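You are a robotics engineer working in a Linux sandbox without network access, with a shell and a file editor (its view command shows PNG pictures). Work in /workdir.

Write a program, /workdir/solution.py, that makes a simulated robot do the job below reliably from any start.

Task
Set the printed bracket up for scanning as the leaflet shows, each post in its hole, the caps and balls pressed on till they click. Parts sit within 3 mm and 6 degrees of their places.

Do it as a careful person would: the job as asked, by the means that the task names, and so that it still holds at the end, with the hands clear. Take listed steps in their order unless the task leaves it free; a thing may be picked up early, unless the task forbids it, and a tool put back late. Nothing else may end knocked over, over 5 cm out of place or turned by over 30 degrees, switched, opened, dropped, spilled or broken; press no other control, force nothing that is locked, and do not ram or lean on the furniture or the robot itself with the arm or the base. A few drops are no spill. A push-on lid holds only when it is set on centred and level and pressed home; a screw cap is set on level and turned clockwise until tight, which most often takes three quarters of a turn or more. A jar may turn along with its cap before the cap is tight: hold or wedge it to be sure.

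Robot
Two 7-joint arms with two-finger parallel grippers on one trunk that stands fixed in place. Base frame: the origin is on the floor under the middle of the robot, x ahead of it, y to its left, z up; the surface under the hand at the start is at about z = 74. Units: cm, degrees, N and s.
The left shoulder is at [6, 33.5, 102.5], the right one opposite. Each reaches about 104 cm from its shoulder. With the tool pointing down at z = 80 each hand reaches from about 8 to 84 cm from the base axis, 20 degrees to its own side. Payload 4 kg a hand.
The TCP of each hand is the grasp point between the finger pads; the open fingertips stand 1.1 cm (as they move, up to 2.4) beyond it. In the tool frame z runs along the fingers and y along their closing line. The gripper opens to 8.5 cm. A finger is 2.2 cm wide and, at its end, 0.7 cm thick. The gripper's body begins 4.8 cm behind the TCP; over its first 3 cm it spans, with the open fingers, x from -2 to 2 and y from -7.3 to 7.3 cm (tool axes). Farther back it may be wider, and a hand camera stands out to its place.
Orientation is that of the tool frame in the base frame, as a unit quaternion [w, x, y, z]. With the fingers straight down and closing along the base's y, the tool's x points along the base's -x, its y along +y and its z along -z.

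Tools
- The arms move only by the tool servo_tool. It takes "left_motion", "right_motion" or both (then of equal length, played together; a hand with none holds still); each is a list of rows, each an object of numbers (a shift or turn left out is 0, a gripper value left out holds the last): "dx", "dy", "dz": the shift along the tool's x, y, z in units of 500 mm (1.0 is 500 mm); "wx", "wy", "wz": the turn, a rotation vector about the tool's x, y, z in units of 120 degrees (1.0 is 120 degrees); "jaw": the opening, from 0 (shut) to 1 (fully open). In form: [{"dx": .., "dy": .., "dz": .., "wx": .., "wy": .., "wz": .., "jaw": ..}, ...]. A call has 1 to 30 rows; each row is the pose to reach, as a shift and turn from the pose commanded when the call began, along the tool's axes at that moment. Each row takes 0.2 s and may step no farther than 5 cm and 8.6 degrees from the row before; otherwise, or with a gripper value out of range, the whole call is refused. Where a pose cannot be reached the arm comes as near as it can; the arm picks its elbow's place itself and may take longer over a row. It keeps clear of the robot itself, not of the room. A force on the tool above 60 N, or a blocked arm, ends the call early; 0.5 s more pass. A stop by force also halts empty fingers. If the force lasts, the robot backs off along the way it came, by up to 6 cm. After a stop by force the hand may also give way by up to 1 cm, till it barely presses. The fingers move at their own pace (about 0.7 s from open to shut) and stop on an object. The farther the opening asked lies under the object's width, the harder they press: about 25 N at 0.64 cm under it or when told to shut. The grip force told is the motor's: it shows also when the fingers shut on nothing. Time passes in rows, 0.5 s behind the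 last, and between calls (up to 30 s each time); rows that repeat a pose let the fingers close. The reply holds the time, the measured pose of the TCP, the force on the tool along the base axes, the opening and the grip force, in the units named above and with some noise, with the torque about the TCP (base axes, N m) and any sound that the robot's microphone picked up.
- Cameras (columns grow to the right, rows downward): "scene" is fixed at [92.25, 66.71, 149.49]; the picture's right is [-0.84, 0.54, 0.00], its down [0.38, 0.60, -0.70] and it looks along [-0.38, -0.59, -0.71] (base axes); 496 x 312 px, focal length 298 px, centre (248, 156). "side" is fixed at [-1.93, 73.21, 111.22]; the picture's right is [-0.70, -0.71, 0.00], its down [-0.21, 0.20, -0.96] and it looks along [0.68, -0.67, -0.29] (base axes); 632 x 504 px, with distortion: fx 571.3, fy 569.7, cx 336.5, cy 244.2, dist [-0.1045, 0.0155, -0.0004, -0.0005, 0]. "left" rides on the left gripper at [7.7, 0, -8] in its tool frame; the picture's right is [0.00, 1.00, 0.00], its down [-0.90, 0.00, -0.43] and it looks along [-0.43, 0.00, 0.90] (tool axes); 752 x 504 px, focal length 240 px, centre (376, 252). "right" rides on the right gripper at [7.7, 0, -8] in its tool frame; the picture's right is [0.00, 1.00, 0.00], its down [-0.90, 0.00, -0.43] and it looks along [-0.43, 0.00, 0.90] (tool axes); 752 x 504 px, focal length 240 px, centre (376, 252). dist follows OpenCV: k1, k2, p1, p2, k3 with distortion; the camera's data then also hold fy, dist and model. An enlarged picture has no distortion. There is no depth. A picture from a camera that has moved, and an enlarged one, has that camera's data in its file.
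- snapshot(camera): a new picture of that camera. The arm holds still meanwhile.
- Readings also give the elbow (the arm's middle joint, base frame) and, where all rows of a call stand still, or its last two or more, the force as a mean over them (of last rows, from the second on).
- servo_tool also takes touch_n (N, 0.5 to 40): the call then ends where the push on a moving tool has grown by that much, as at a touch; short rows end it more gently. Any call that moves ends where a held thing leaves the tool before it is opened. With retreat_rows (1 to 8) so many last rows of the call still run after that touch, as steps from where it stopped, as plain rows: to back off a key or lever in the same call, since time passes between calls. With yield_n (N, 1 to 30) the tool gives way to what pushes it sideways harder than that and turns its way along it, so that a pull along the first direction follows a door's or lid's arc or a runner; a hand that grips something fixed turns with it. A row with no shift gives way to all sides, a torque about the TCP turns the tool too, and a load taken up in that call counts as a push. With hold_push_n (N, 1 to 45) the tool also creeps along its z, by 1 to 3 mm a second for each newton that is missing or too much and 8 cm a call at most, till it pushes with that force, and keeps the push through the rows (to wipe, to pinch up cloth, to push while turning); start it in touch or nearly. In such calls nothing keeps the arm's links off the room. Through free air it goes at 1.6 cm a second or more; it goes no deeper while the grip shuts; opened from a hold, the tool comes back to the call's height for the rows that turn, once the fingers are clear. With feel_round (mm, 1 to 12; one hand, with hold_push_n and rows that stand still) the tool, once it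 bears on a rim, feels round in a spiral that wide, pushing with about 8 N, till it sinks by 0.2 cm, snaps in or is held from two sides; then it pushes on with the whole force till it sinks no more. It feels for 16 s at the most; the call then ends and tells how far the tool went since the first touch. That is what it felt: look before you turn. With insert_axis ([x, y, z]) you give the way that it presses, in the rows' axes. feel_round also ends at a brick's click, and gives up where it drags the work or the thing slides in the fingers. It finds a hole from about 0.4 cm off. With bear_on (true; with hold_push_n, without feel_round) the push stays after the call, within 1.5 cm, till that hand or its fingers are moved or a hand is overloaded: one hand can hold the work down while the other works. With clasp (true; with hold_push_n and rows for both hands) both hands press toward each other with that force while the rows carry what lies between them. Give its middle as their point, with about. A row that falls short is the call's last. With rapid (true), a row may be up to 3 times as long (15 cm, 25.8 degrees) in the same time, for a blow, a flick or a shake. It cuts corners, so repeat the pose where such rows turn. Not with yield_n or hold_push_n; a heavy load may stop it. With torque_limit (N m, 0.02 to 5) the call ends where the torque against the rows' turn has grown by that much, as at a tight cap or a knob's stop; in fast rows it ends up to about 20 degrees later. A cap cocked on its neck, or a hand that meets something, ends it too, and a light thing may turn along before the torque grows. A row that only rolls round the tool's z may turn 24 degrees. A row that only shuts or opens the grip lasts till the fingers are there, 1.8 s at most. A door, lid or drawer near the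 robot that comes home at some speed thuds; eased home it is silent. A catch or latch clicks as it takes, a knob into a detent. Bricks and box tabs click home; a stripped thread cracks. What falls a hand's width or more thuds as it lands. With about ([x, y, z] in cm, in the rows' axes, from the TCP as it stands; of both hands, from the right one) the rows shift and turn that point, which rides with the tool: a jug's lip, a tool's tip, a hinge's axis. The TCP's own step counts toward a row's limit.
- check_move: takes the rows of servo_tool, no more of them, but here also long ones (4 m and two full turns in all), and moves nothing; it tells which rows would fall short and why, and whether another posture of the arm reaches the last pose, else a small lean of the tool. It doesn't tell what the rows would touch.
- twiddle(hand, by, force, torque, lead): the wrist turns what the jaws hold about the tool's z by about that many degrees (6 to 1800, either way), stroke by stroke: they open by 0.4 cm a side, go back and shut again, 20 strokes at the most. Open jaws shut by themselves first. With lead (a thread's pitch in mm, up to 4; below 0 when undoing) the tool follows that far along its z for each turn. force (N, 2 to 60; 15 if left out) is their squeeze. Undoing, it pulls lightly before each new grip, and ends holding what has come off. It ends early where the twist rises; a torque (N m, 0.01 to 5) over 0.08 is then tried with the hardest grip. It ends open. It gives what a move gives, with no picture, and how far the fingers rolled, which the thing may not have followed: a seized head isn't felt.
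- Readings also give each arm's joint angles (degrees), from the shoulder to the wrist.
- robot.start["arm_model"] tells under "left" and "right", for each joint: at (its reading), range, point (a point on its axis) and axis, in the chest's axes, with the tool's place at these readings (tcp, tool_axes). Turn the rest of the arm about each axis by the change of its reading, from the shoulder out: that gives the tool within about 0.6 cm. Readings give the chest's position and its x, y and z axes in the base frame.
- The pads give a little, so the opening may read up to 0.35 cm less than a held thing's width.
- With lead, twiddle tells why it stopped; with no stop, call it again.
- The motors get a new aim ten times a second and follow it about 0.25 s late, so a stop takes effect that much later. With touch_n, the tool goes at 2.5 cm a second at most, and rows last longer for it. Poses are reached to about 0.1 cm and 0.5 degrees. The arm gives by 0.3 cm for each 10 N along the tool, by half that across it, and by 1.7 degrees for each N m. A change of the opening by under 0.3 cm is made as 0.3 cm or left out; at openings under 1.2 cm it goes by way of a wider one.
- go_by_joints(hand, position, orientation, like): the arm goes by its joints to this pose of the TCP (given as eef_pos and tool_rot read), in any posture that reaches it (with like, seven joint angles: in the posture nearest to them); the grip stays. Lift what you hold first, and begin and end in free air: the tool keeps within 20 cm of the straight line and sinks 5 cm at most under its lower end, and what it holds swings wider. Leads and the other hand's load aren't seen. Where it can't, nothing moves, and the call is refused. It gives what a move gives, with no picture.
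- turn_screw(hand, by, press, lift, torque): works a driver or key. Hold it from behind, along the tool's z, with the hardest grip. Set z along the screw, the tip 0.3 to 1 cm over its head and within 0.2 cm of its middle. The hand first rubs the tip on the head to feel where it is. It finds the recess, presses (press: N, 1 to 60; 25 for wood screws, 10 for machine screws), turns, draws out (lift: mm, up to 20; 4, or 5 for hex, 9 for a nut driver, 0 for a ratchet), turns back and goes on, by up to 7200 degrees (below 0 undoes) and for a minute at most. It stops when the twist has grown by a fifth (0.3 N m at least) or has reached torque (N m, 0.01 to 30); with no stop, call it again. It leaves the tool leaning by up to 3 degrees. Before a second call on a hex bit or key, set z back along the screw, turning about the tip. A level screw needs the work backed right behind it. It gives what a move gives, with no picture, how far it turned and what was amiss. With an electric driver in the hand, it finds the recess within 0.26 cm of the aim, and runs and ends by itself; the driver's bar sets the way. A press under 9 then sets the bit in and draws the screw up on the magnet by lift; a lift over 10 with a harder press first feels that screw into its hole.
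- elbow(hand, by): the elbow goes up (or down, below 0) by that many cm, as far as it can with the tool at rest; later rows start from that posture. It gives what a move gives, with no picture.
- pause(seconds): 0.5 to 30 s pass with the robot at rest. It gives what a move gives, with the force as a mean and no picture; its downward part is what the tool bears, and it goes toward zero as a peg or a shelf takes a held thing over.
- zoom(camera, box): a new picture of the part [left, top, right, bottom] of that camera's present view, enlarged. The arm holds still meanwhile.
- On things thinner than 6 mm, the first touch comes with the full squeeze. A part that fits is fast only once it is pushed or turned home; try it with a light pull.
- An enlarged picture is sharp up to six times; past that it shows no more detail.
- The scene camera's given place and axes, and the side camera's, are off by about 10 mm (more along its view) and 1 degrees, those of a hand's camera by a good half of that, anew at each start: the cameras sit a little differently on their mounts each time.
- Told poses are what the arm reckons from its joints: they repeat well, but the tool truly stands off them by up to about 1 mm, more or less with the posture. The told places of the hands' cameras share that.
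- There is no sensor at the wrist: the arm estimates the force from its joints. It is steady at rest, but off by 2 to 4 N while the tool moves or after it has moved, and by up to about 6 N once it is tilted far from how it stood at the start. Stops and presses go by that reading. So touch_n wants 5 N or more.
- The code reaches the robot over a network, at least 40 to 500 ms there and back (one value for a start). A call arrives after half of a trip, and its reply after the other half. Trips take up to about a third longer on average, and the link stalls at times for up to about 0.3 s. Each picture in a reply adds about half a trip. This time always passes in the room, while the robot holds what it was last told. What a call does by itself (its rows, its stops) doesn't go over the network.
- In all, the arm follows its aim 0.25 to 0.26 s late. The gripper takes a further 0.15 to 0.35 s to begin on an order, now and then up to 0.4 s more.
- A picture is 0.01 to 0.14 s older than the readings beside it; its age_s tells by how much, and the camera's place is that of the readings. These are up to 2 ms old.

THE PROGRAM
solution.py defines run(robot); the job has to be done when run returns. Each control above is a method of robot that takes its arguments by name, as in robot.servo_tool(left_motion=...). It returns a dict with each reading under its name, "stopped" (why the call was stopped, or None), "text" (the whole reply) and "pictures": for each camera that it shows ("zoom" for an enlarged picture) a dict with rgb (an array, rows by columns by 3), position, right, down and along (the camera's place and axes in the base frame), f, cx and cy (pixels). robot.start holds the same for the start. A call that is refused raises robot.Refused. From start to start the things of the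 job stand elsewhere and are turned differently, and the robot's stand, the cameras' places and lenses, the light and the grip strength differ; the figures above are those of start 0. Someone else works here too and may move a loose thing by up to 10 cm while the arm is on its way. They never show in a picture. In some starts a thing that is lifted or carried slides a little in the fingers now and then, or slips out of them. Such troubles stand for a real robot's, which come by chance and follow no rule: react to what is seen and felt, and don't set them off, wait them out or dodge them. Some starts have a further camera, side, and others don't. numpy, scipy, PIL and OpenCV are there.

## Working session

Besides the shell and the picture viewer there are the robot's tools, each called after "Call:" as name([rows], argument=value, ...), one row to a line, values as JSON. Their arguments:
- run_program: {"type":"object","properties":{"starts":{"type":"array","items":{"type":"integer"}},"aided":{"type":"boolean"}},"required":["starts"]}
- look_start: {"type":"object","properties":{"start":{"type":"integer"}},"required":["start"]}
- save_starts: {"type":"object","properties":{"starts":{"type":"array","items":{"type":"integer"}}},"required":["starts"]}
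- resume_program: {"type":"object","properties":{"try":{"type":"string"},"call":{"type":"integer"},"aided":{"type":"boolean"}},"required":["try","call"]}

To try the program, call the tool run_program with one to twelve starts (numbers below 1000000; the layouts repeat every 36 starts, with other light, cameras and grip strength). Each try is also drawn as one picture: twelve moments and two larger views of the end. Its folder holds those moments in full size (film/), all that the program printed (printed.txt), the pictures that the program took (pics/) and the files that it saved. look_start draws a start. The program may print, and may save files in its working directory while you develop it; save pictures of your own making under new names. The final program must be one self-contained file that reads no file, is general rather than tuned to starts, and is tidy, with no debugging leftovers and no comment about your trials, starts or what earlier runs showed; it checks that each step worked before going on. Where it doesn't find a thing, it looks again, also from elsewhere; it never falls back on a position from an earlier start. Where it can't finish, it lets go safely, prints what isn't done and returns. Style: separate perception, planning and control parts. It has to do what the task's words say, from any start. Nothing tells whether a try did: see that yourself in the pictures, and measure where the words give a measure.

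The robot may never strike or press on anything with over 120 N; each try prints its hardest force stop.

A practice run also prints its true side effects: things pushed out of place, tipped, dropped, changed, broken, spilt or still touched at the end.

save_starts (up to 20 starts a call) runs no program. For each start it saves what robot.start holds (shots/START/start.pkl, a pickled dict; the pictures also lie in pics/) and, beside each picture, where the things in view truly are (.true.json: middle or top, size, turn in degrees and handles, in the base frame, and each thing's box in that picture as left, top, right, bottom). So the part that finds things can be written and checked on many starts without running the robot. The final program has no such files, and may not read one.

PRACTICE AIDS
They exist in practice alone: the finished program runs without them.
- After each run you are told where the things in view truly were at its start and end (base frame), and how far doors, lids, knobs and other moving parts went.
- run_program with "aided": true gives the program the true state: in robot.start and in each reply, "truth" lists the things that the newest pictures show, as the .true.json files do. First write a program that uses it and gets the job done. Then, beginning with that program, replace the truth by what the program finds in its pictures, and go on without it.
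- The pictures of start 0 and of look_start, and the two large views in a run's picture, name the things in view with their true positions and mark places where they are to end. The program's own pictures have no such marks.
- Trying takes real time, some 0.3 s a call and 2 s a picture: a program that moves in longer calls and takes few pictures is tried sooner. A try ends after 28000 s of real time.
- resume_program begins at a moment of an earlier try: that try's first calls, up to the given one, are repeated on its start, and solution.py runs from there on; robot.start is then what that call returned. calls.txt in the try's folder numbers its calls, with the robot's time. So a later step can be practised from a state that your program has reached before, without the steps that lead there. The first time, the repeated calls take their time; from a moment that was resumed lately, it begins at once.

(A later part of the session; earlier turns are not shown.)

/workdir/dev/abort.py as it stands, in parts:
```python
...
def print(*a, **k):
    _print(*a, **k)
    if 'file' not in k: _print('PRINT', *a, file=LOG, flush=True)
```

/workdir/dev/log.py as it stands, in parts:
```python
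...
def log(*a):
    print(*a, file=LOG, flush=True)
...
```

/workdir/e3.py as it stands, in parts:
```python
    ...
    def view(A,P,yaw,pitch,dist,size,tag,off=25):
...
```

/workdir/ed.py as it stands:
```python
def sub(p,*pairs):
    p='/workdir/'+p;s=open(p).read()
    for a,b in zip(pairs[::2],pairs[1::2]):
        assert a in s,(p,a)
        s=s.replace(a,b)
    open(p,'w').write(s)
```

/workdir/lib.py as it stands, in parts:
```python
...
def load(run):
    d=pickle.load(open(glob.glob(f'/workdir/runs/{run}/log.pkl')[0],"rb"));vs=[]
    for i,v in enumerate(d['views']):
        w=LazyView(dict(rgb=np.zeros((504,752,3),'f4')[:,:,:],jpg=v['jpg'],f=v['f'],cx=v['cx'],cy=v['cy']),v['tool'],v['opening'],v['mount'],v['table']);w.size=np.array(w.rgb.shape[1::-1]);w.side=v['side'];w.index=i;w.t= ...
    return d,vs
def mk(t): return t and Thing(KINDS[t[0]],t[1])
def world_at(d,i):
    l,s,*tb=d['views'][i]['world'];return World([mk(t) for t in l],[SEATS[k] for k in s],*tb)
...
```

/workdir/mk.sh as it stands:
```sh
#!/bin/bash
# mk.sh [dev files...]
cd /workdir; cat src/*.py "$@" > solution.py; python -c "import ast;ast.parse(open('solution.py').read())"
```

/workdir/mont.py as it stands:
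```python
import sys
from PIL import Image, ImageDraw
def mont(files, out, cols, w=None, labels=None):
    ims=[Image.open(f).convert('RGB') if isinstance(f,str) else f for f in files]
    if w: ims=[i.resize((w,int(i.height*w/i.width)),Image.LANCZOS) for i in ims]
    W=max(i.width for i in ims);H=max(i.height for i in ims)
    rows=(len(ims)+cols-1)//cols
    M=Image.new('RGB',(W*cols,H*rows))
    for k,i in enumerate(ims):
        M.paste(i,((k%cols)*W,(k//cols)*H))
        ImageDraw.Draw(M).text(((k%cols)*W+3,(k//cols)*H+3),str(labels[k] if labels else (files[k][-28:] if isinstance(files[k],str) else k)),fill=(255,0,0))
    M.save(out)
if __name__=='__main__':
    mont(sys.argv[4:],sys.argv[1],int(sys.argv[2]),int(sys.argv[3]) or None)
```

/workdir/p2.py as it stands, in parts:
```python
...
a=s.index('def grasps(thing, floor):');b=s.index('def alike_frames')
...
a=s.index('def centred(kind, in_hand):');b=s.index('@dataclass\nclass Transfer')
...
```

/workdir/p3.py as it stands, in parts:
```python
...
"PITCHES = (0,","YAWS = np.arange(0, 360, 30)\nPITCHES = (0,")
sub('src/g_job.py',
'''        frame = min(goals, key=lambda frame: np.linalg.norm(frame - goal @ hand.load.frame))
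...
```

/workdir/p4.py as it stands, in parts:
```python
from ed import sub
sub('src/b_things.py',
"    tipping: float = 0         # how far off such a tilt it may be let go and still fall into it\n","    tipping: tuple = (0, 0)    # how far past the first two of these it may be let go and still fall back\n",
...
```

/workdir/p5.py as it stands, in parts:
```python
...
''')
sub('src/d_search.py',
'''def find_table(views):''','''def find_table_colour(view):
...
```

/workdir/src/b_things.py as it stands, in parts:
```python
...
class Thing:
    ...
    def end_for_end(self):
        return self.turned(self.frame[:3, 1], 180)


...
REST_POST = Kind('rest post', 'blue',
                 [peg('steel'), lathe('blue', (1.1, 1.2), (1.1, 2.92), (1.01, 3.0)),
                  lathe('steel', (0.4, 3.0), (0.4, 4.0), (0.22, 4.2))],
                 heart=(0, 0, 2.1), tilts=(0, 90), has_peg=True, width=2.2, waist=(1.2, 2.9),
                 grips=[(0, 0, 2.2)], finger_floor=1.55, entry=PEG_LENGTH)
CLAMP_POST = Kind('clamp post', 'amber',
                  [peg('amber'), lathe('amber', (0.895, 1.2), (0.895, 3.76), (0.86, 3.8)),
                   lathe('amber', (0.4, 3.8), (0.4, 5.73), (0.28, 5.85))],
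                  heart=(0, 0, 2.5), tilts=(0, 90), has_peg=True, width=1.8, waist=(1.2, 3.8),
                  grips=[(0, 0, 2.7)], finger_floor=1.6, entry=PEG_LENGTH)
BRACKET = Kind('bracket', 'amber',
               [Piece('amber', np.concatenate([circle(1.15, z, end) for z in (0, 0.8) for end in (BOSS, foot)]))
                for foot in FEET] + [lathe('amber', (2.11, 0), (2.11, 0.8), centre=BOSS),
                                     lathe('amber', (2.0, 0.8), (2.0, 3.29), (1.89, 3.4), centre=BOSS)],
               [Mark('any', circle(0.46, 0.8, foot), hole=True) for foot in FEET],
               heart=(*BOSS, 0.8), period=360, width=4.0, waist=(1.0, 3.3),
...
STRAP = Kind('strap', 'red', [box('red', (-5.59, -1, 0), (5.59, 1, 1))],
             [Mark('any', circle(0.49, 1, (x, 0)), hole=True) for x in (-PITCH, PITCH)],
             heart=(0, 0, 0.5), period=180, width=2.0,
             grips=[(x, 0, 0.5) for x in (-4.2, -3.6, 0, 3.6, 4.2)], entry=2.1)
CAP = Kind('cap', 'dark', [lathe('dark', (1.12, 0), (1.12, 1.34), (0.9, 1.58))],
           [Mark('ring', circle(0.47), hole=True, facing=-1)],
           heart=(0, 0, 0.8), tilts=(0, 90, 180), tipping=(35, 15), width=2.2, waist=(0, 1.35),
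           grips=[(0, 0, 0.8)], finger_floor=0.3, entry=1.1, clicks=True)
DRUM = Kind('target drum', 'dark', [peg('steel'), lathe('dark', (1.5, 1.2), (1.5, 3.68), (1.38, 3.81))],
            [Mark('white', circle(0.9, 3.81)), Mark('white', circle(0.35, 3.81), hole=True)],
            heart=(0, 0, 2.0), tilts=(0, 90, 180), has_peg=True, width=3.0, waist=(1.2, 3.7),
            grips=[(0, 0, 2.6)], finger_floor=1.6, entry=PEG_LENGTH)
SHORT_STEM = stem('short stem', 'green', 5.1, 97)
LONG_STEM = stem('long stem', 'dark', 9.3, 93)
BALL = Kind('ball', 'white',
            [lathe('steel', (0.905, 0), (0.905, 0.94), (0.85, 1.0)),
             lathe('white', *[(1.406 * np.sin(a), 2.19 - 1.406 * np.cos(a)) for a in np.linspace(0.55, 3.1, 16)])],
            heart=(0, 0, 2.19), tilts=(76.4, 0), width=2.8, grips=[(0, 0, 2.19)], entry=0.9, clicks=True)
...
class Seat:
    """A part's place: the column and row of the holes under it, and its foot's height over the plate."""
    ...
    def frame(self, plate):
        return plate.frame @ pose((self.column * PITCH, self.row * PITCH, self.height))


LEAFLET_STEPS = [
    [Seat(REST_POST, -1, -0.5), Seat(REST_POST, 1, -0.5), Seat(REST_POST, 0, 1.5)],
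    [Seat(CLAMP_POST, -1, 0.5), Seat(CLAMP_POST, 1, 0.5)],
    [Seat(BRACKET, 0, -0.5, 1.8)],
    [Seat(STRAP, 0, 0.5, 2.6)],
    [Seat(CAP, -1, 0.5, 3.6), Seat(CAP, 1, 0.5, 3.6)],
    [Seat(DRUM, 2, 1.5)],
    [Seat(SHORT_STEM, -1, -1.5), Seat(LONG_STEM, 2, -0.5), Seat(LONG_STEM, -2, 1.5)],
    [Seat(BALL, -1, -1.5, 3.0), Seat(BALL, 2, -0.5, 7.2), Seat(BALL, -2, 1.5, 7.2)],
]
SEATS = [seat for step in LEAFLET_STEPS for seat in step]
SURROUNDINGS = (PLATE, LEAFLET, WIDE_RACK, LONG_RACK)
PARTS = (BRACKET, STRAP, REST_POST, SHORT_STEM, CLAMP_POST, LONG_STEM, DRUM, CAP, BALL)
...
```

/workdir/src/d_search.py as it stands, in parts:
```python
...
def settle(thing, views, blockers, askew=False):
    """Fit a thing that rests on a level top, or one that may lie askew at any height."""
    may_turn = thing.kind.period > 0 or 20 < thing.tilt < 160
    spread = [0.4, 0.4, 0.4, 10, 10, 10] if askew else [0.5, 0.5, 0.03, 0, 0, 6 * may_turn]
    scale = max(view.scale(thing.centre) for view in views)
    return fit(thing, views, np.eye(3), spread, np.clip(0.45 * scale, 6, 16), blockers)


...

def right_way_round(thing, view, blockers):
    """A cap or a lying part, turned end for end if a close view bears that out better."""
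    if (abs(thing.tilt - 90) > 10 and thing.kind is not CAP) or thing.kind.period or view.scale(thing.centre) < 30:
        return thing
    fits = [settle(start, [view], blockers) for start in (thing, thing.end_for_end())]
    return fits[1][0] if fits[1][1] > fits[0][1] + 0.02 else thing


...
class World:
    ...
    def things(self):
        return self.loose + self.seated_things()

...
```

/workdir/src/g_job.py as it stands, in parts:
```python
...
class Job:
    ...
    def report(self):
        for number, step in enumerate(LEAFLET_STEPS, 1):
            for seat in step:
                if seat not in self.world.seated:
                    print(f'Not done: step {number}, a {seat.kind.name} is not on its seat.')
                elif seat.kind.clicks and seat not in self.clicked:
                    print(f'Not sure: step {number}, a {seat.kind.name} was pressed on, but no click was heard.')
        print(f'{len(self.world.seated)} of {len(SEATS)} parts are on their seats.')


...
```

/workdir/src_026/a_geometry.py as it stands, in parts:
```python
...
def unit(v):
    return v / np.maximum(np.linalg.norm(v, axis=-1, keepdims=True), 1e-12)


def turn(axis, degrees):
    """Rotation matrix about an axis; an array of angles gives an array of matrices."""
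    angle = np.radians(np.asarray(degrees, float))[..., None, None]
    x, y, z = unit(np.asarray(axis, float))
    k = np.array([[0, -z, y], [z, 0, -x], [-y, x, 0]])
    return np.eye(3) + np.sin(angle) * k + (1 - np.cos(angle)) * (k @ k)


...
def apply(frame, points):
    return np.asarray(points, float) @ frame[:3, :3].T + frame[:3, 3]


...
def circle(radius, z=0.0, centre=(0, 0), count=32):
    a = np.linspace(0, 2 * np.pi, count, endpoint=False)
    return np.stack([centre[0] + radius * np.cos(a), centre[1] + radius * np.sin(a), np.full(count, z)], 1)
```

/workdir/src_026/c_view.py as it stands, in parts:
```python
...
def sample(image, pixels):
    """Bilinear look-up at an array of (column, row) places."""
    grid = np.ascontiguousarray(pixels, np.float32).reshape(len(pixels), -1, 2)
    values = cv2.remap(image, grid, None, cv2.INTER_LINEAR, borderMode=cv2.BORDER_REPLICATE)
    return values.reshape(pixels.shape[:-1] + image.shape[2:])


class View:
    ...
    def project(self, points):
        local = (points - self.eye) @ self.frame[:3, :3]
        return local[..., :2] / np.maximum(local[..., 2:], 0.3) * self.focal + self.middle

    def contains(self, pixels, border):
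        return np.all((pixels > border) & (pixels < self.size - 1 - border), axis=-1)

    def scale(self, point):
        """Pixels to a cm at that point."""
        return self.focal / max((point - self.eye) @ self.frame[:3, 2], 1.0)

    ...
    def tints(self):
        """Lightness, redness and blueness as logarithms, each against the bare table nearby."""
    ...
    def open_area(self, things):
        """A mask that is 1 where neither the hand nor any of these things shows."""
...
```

View /workdir/v/a.png

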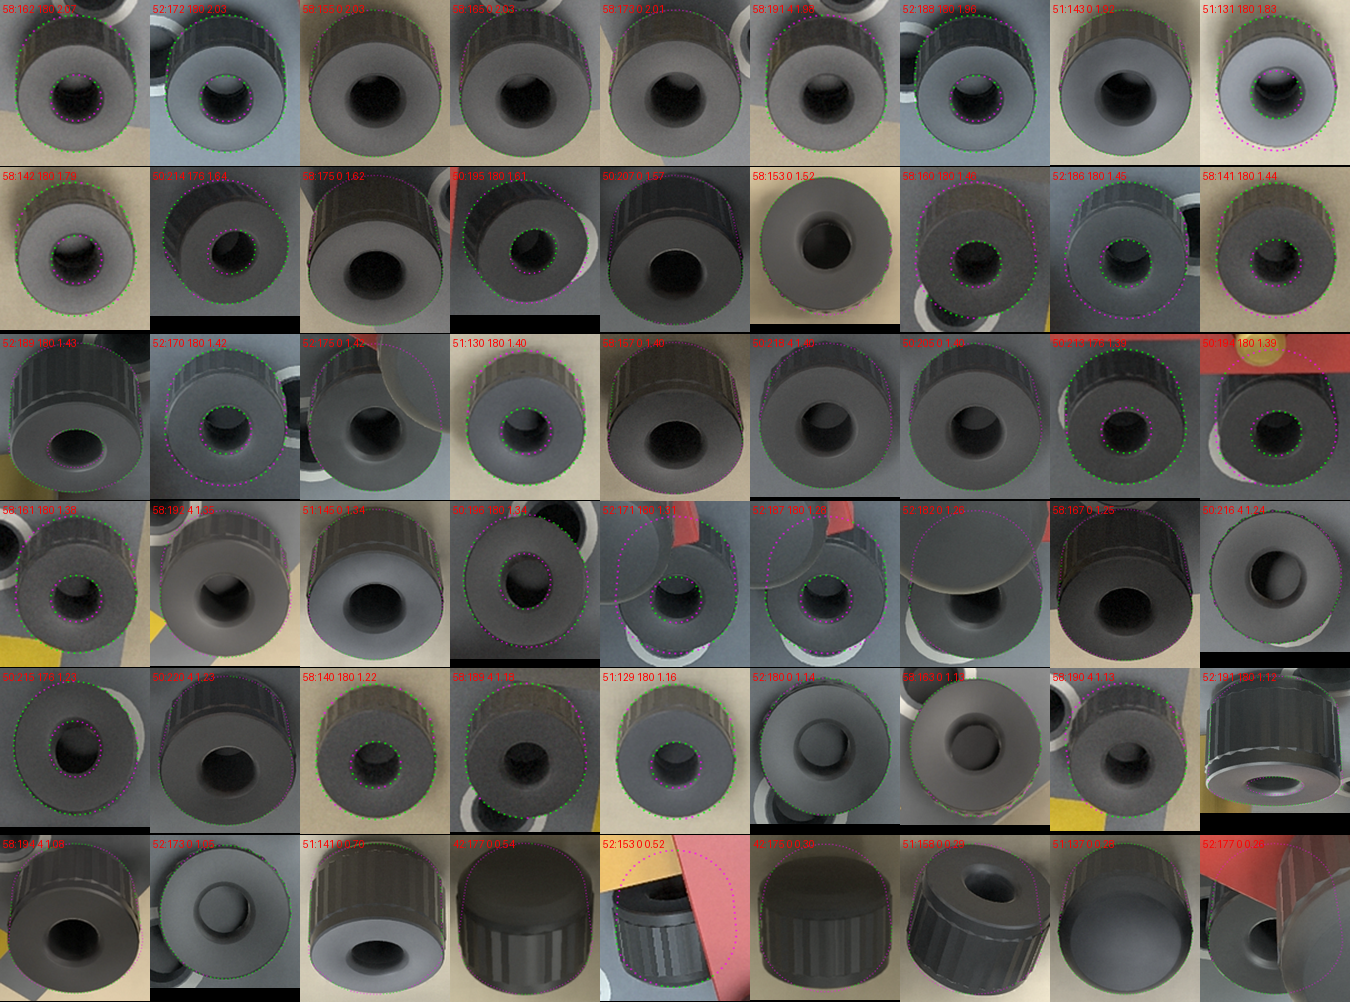

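```bash
cd /workdir && python - <<'E'
from ed import sub
sub('src/d_search.py', '''def right_way_round(thing, view, blockers):
    """A cap or a lying part, turned end for end if a close view bears that out better."""
    if (abs(thing.tilt - 90) > 10 and thing.kind is not CAP) or thing.kind.period or view.scale(thing.centre) < 30:
        return thing
    fits = [settle(start, [view], blockers) for start in (thing, thing.end_for_end())]
    return fits[1][0] if fits[1][1] > fits[0][1] + 0.02 else thing
''', '''def is_other_way_up(cap, view, blockers):
    """Whether the upper face of a standing cap is in sight and belies its pose: only the underside has a hole."""
    pixels = view.project(cap.centre + [circle(radius, CAP.length / 2) for radius in np.arange(0.25, 0.66, 0.05)])
    in_sight = sample(view.open_area([other for other in blockers if not other.kind.holes]), pixels).mean() > 0.8
    has_hole = np.median(np.ptp(sample(view.tints[0], pixels), axis=0)) > 0.65
    return in_sight and has_hole != (cap.tilt > 90)


def right_way_round(thing, view, blockers):
    """A standing cap or a lying part, turned end for end if a close view bears that out better."""
    if thing.kind.period or view.scale(thing.centre) < 30:
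        return thing
    if abs(thing.tilt - 90) < 10:
        fits = [settle(start, [view], blockers) for start in (thing, thing.end_for_end())]
        return fits[1][0] if fits[1][1] > fits[0][1] + 0.02 else thing
    if thing.kind is CAP and abs(thing.tilt - 90) > 70 and is_other_way_up(thing, view, blockers):
        return thing.end_for_end()
    return thing
''')
E
cat > tcap3.py <<'E'
exec(open('lib.py').read())
for run in sys.argv[1:]:
    d,vs=load(run);out=[];n=0
    for e in d['events']:
        t=mk(e[3] or e[2])
        if t.kind is CAP and e[0] in('refind','study') and e[3] and abs(t.tilt-90)>70:
            v=vs[e[1]]
            if v.scale(t.centre)<30: continue
            w=world_at(d,e[1]);w.loose=[x for x in w.loose if np.linalg.norm(x.centre-t.centre)>1]
            r=right_way_round(t,v,w.things());n+=1
            if r is not t: out.append(f'{e[1]}:{t.tilt:.0f}>{r.tilt:.0f}')
    print(run,n,*out)
E
python tcap3.py $(cd runs; ls -d 032* 028* 026* 022* 021* 020* | while read r; do [ -f $r/log.pkl ] && echo $r; done); ls v | head -60; cat src/f_control.py
```

```text
020_start27 4
020_start28 4
020_start30 4
020_start31 4
020_start32 4
020_start33 4
021_start101 4
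021_start114 4
021_start117 4
021_start118 4
021_start34 4
021_start35 4
022_start119 4
022_start120 4
022_start121 4
022_start122 4
022_start142 4
022_start151 4
026_start123 4
026_start124 4
026_start125 4
026_start126 4
026_start127 4
026_start128 4
028_start42 14
028_start45 0
028_start46 17
028_start47 14
028_start48 27
028_start49 14
032_start50 23 205:0>180 207:0>180 216:4>176 218:4>176 220:4>176
032_start51 17 141:0>180 143:0>180 145:0>180
032_start52 26 173:0>180 175:0>180 180:0>180
032_start55 14
032_start58 26 153:0>180 155:0>180 157:0>180 163:0>180 165:0>180 167:0>180 173:0>180 175:0>180 189:4>176 190:4>176 191:4>176 192:4>176 194:4>176
032_start59 7
a.png
b.png
c.png
p1.txt
p2.txt


# =============================================================================
# Control
# =============================================================================

GIVE = 0.08   # how far the arm gives for each newton of a downward push
SPLAY = 0.2   # the share of that by which it also gives away from its shoulder


class Setback(Exception):
    """A step did not work out; the job may try again."""


class Hand:
    """One arm with its gripper and camera."""

    def __init__(self, robot, side, readings, planner):
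        self.robot, self.side, self.readings, self.planner = robot, side, readings, planner
        picture = robot.start['pictures'][side]
        axes = Rotation.from_matrix(np.stack([picture[name] for name in ('right', 'down', 'along')], 1))
        self.mount = inverse(self.tool) @ pose(picture['position'], axes.as_matrix())
        self.table_colour = find_table_colour(View(picture, self.tool, self.opening, self.mount, None))
        self.first_view = self._view(picture)
        self.load = None       # the held part, with its frame in the tool's
        self.clicked = False   # whether a click was heard since the last push began

    @property
    def tool(self):
        w, x, y, z = self.readings[f'{self.side}_tool_rot']
        return pose(self.readings[f'{self.side}_eef_pos'], Rotation.from_quat([x, y, z, w]).as_matrix())

    @property
    def opening(self):
        return self.readings[f'{self.side}_width']

    @property
    def joints(self):
        return np.array(self.readings[f'{self.side}_joint angles'])

    @property
    def held(self):
        return Thing(self.load.kind, self.tool @ self.load.frame)

    def _view(self, picture):
        return View(picture, self.tool, self.opening, self.mount, self.table_colour)

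    def look(self):
        view = self._view(self.robot.snapshot(camera=self.side)['pictures'][self.side])
        if self.load:
            view.hand.append(self.held)
        return view

    def look_at(self, points, border):
        """An enlarged view of the points with a border of so many cm round them."""
        wide = self.first_view
        as_first = apply(wide.frame @ inverse(self.tool @ self.mount), points)
        pixels = np.clip(wide.project(as_first), 0, wide.size)
        low, high = pixels.min(0), pixels.max(0)
        share = np.max((high - low + 2 * border * wide.scale(as_first.mean(0))) / wide.size)
        size = np.clip(share, 1 / 6, 0.99) * wide.size
        corner = np.clip((low + high - size) / 2, 0.1, wide.size - size - 0.1)
        reply = self.robot.zoom(camera=self.side, box=[*corner.tolist(), *(corner + size).tolist()])
        return self._view(reply['pictures']['zoom'])

    def follow(self, poses, opening=None, aim=None, **options):
        """Go through the poses; returns whether the touch that the options ask for ended the move.

        aim is the commanded pose, if a force holds the tool off it.
        """
        while len(poses):
            steps = inverse(self.tool if aim is None else aim) @ np.asarray(poses[:30])
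            turns = to_rotvec(steps[:, :3, :3])
            count = max(np.argmax(np.append(np.linalg.norm(turns, axis=1) > 165, True)), 1)
            rows = [dict(zip(('dx', 'dy', 'dz', 'wx', 'wy', 'wz'), map(float, [*step[:3, 3] / 50, *spin / 120])))
                    for step, spin in zip(steps[:count], turns)]
            if opening is not None:
                rows[0]['jaw'] = float(np.clip(opening / JAW_SPAN, 0, 1))
            stopped = self._note(self.robot.servo_tool(**{f'{self.side}_motion': rows}, **options))
            if stopped and not options:
                raise Setback(f'the {self.side} hand was stopped: {stopped}')
            if stopped or not self.is_at(poses[count - 1]):
                return bool(stopped)
            poses, opening, aim = poses[count:], None, None
        return False

    def _note(self, reply):
        """Take in the readings and sounds of a move; returns why it was stopped, if it was."""
        self.readings.update(reply)
        self.clicked |= any(sound in reply['text'].partition('heard:')[2] for sound in ('snap', 'click'))
        self._check_load()
        return reply['stopped']

    def move(self, goal, opening=None, step=2.0, **options):
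        """Go straight to a pose nearby."""
        return self.follow([*blend(self.tool, goal, step=step), goal], opening, **options)

    def rise(self, height):
        self.move(shifted(self.tool, height * Z), step=1.5)

    def push(self, goal, force):
        """Go slowly down to a pose and on until that force is met there, and take the force off again."""
        outward = unit((goal[:3, 3] - self.planner.arms[self.side].shoulder) * [1, 1, 0])
        heights = np.arange(self.tool[2, 3] - goal[2, 3], -0.5 - force * GIVE, -0.2)[1:31]
        rows = [shifted(goal, height * Z + SPLAY * min(height, 0) * outward) for height in heights]
        self.clicked = False
        if not self.follow(rows, touch_n=force):
            self.follow([*blend(rows[-1], at_height(goal, self.tool[2, 3]), step=1.0)], aim=rows[-1])

    def feel_way_in(self):
        down = self.tool[:3, :3].T @ -Z
        self.follow([self.tool] * 3, hold_push_n=14, feel_round=3, insert_axis=down.tolist())

    def set_jaws(self, opening):
        self.follow([self.tool] * 4, opening)

    def grip(self, thing):
        """Shut the fingers on a thing that stands between them."""
        self.set_jaws(0)
        self.load = Thing(thing.kind, centred(thing.kind, inverse(self.tool) @ thing.frame))
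        self._check_load()

    def release(self):
        width, self.load = max(self.load.kind.width_as_held(self.load.frame), self.opening), None
        self.set_jaws(width + RELEASE_SPARE)

    def is_at(self, goal):
        miss = inverse(goal) @ self.tool
        return np.linalg.norm(miss[:3, 3]) < 0.6 and np.linalg.norm(to_rotvec(miss[:3, :3])) < 2.5

    def _check_load(self):
        """If the opening does not fit the part that should be held, let go and raise a setback."""
        if self.load and abs(self.opening - self.load.kind.width_as_held(self.load.frame)) > 0.5:
            name = self.load.kind.name
            self.release()
            raise Setback(f'the {name} is not in the fingers')

    def travel(self, goal, points, opening=None):
        """Go to a pose over whatever stands in between."""
        boxes = hand_boxes(max(self.opening, opening or 0))
        if self.load:
            corners = apply(self.load.frame, self.load.kind.corners)
            boxes = np.concatenate([boxes, [[corners.min(0), corners.max(0)]]])
        path = self.planner.route(self.side, self.tool, goal, self.joints[2], boxes, points)
        if path is not None:
            self.follow([*path, goal], opening)
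        if not self.is_at(goal):
            self._travel_by_joints(goal, opening)

    def _travel_by_joints(self, goal, opening):
        """Change the arm's posture high over the table on the way to the goal."""
        arm = self.planner.arms[self.side]
        self.move(arm.drawn_in(at_height(self.tool, HIGH)), opening)
        above = arm.drawn_in(at_height(goal, HIGH))
        x, y, z, w = Rotation.from_matrix(above[:3, :3]).as_quat().tolist()
        self._note(self.robot.go_by_joints(hand=self.side, position=above[:3, 3].tolist(), orientation=[w, x, y, z],
                                           like=arm.solve(above, 0)[0][0].tolist()))
        self.move(at_height(goal, max(goal[2, 3], TABLE_Z + 20)))
        self.move(goal)
        if not self.is_at(goal):
            raise Setback(f'the {self.side} hand did not reach its goal')
```

```bash
cd /workdir && ls runs | head -12; ls runs/001*/pics | head -30; ls pics | head
```

```text
003_start0
004_start0
005_start0
006_start0
007_start0
008_start4
008_start8
009_start0
010_start0
010_start1
010_start2
011_start0ls: cannot access 'runs/001*/pics': No such file or directory
```

```bash
cd /workdir && ls runs/003_start0 runs/003_start0/pics runs/004_start0 runs/004_start0/pics | head -70
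```

```text
runs/003_start0:
calls.txt
film
film.png
pics
printed.txt
solution.py

runs/003_start0/pics:
000_left.json
000_left.png
000_right.json
000_right.png
000_scene.json
000_scene.png
000_side.json
000_side.png
001_zoom.json
001_zoom.png
002_zoom.json
002_zoom.png
003_zoom.json
003_zoom.png
004_zoom.json
004_zoom.png
005_zoom.json
005_zoom.png
006_zoom.json
006_zoom.png

runs/004_start0:
calls.txt
film
film.png
pics
printed.txt
solution.py

runs/004_start0/pics:
000_left.json
000_left.png
000_right.json
000_right.png
000_scene.json
000_scene.png
000_side.json
000_side.png
006_left.json
006_left.png
007_zoom.json
007_zoom.png
012_left.json
012_left.png
013_zoom.json
013_zoom.png
017_left.json
017_left.png
019_zoom.json
019_zoom.png
023_left.json
023_left.png
024_zoom.json
024_zoom.png
031_right.json
031_right.png
032_zoom.json
032_zoom.png
037_right.json
037_right.png
038_zoom.json
```

```bash
cd /workdir && python - <<'E'
from PIL import Image
from mont import mont
import glob
fs=sorted(glob.glob('runs/003_start0/pics/*zoom.png'))
mont([Image.open(f) for f in fs],'v/a.png',3,450,labels=[f[-12:] for f in fs])
E
```

```text
(no output)
```

View /workdir/v/a.png

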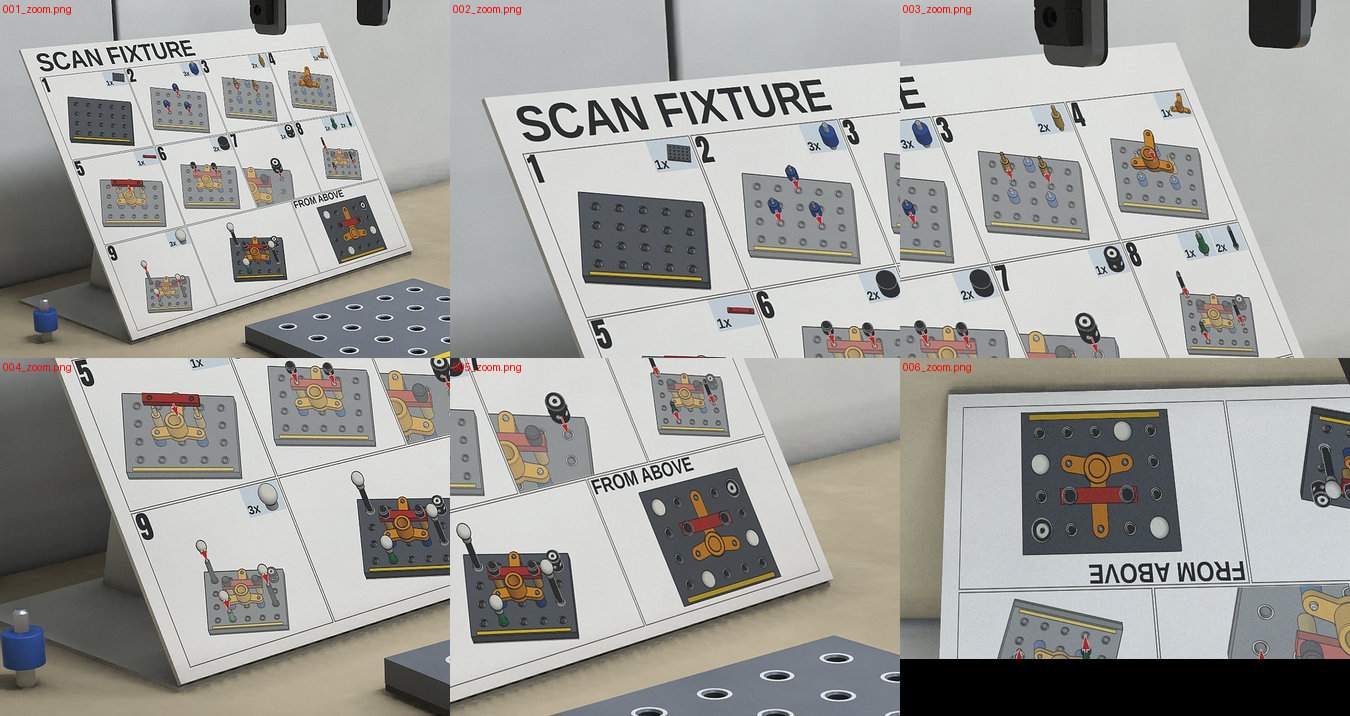

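```bash
cd /workdir && python - <<'E'
from ed import sub
sub('src/b_things.py', '''LEAFLET_STEPS = [
    [Seat(REST_POST, -1, -0.5), Seat(REST_POST, 1, -0.5), Seat(REST_POST, 0, 1.5)],
    [Seat(CLAMP_POST, -1, 0.5), Seat(CLAMP_POST, 1, 0.5)],
    [Seat(BRACKET, 0, -0.5, 1.8)],
    [Seat(STRAP, 0, 0.5, 2.6)],
    [Seat(CAP, -1, 0.5, 3.6), Seat(CAP, 1, 0.5, 3.6)],
    [Seat(DRUM, 2, 1.5)],
    [Seat(SHORT_STEM, -1, -1.5), Seat(LONG_STEM, 2, -0.5), Seat(LONG_STEM, -2, 1.5)],
    [Seat(BALL, -1, -1.5, 3.0), Seat(BALL, 2, -0.5, 7.2), Seat(BALL, -2, 1.5, 7.2)],
]
SEATS = [seat for step in LEAFLET_STEPS for seat in step]
''','''LEAFLET_STEPS = {   # step 1 is the bare plate, with its stripe along the lowest row
    2: [Seat(REST_POST, -1, -0.5), Seat(REST_POST, 1, -0.5), Seat(REST_POST, 0, 1.5)],
    3: [Seat(CLAMP_POST, -1, 0.5), Seat(CLAMP_POST, 1, 0.5)],
    4: [Seat(BRACKET, 0, -0.5, 1.8)],
    5: [Seat(STRAP, 0, 0.5, 2.6)],
    6: [Seat(CAP, -1, 0.5, 3.6), Seat(CAP, 1, 0.5, 3.6)],
    7: [Seat(DRUM, 2, 1.5)],
    8: [Seat(SHORT_STEM, -1, -1.5), Seat(LONG_STEM, 2, -0.5), Seat(LONG_STEM, -2, 1.5)],
    9: [Seat(BALL, -1, -1.5, 3.0), Seat(BALL, 2, -0.5, 7.2), Seat(BALL, -2, 1.5, 7.2)],
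}
SEATS = [seat for step in LEAFLET_STEPS.values() for seat in step]
''')
sub('src/g_job.py','for number, step in enumerate(LEAFLET_STEPS, 1):','for number, step in LEAFLET_STEPS.items():')
E
cat > tleaf.py <<'E'
exec(open('lib.py').read())
seen={}
for f in sorted(glob.glob('runs/*/log.pkl'))[::-1]:
    run=f.split('/')[1];s=int(run.split('start')[1])%36
    if s in seen: continue
    try:
        d,vs=load(run)
        L=[mk(t) for t in d['world'][0] if t[0]=='leaflet'][0]
    except Exception as e:
        continue
    u,w=np.meshgrid(np.arange(21,-21,-.1),np.arange(11,0,-.1))
    P=apply(L.frame,np.stack([0*u,u,w],-1)@turn(Y,30).T)
    c=P[55,340]
    best=max([v for v in vs[:14] if v.focal<300 and v.contains(v.project(c),30)],key=lambda v:v.scale(c)*sample(v.open_area([]),v.project(P[:,270:])).mean()**3*abs(unit(v.eye-c)@(L.frame[:3,:3]@turn(Y,30)@X)),default=None)
    if best is None: continue
    im=sample(best.rgb,best.project(P[:,270:]))
    seen[s]=Image.fromarray((255*(im/im.max())**.7).astype('u1'))
k=sorted(seen);print(k,len(k))
mont([seen[i] for i in k],'v/a.png',9,150,labels=k)
E
python tleaf.py
```

```text
[0, 1, 2, 3, 4, 5, 6, 7, 8, 9, 10, 11, 12, 13, 14, 15, 16, 17, 18, 19, 20, 21, 22, 23, 24, 25, 26, 27, 28, 29, 30, 31, 32, 33, 34, 35] 36
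```

View /workdir/v/a.png

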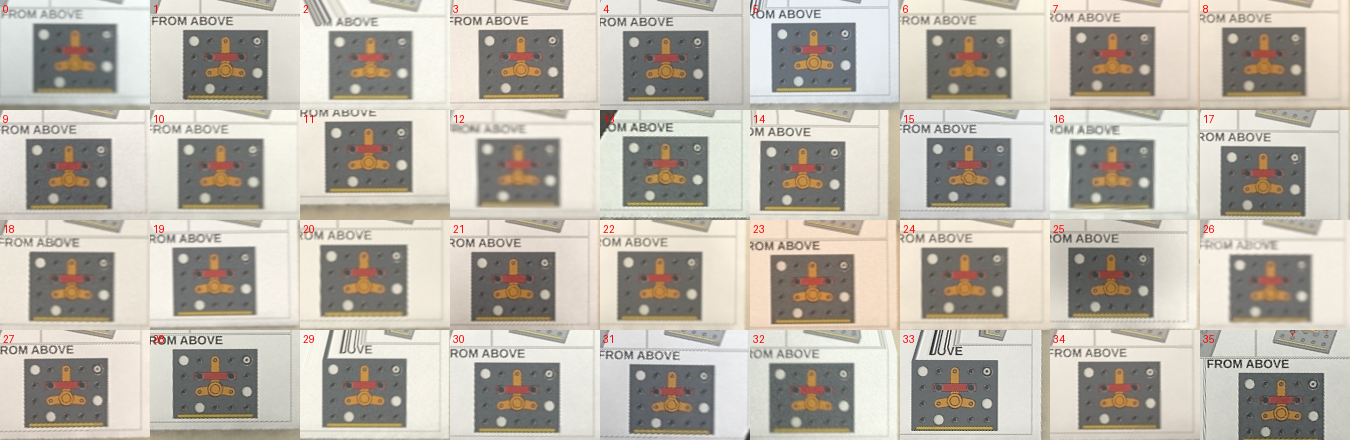

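```bash
cd /workdir && ./mk.sh && awk 'length>120' solution.py | wc -l && grep -n -i -E "development|debug|pickle|open\(|truth|TODO" solution.py; sed -n 1,112p solution.py; python -m pyflakes solution.py 2>&1 | head; rm -rf src_033; cp -r src src_033
```

```text
0
"""Set a printed bracket up on a hole plate for scanning, as its leaflet shows.

The hand cameras are calibrated on the plate's holes, and every thing is found by
fitting its outlines to the pictures. Each part is then taken, lined up over its
seat, pushed in and looked at; after a setback it is found again and tried anew.

The file has six parts: geometry, the things of the job, perception, planning,
control and the job itself. Lengths are in cm, angles in degrees, forces in N.
A pose is a 4 x 4 matrix in the robot's base frame.
"""
from dataclasses import dataclass, field
from functools import cached_property, lru_cache
from itertools import product

import cv2
import numpy as np
from scipy.optimize import least_squares
from scipy.spatial import ConvexHull, KDTree
from scipy.spatial.transform import Rotation

# =============================================================================
# Geometry
# =============================================================================

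X, Y, Z = np.eye(3)
DOWN = np.diag([-1.0, 1.0, -1.0])


def unit(v):
    return v / np.maximum(np.linalg.norm(v, axis=-1, keepdims=True), 1e-12)


def turn(axis, degrees):
    """Rotation matrix about an axis; an array of angles gives an array of matrices."""
    angle = np.radians(np.asarray(degrees, float))[..., None, None]
    x, y, z = unit(np.asarray(axis, float))
    k = np.array([[0, -z, y], [z, 0, -x], [-y, x, 0]])
    return np.eye(3) + np.sin(angle) * k + (1 - np.cos(angle)) * (k @ k)


def from_rotvec(degrees):
    return Rotation.from_rotvec(degrees, degrees=True).as_matrix()


def to_rotvec(matrix):
    return Rotation.from_matrix(matrix).as_rotvec(degrees=True)


def pose(position=(0, 0, 0), rotation=np.eye(3)):
    position, rotation = np.asarray(position, float), np.asarray(rotation, float)
    out = np.zeros(np.broadcast_shapes(position.shape[:-1], rotation.shape[:-2]) + (4, 4))
    out[..., :3, :3], out[..., :3, 3], out[..., 3, 3] = rotation, position, 1
    return out


def nudge(six):
    """The small pose made of a shift and a rotation vector."""
    return pose(six[:3], from_rotvec(six[3:6]))


def inverse(frame):
    back = np.swapaxes(frame[..., :3, :3], -1, -2)
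    return pose(-(back @ frame[..., :3, 3:])[..., 0], back)


def apply(frame, points):
    return np.asarray(points, float) @ frame[:3, :3].T + frame[:3, 3]


def lowest(frames, points):
    """The height of the lowest of the points, in one frame or in each of many."""
    return (frames[..., 2, :3] @ np.transpose(points)).min(-1) + frames[..., 2, 3]


def shifted(frame, shift):
    out = np.array(frame)
    out[..., :3, 3] += shift
    return out


def at_height(frame, height):
    return shifted(frame, (height - frame[2, 3]) * Z)


def angle_between(a, b):
    return np.degrees(np.arccos(np.clip(np.sum(unit(a) * unit(b), axis=-1), -1, 1)))


def heading(v):
    return np.degrees(np.arctan2(v[..., 1], v[..., 0]))


def wrap(degrees):
    return (degrees + 180) % 360 - 180


def swing(a, b):
    """The least rotation that takes direction a to direction b."""
    axis = np.cross(a, b)
    return turn(axis if np.linalg.norm(axis) > 1e-9 else np.cross(a, [0.3, 0.5, 0.8]), angle_between(a, b))


def tool_axes(yaw, pitch=0.0, roll=0.0):
    """Fingers down; at yaw 0 the camera is on the robot's side, and pitch lowers the camera."""
    return turn(Z, yaw) @ DOWN @ turn(Y, -np.asarray(pitch)) @ turn(X, roll)


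def circle(radius, z=0.0, centre=(0, 0), count=32):
    a = np.linspace(0, 2 * np.pi, count, endpoint=False)
    return np.stack([centre[0] + radius * np.cos(a), centre[1] + radius * np.sin(a), np.full(count, z)], 1)


python3.13: No module named pyflakes
```

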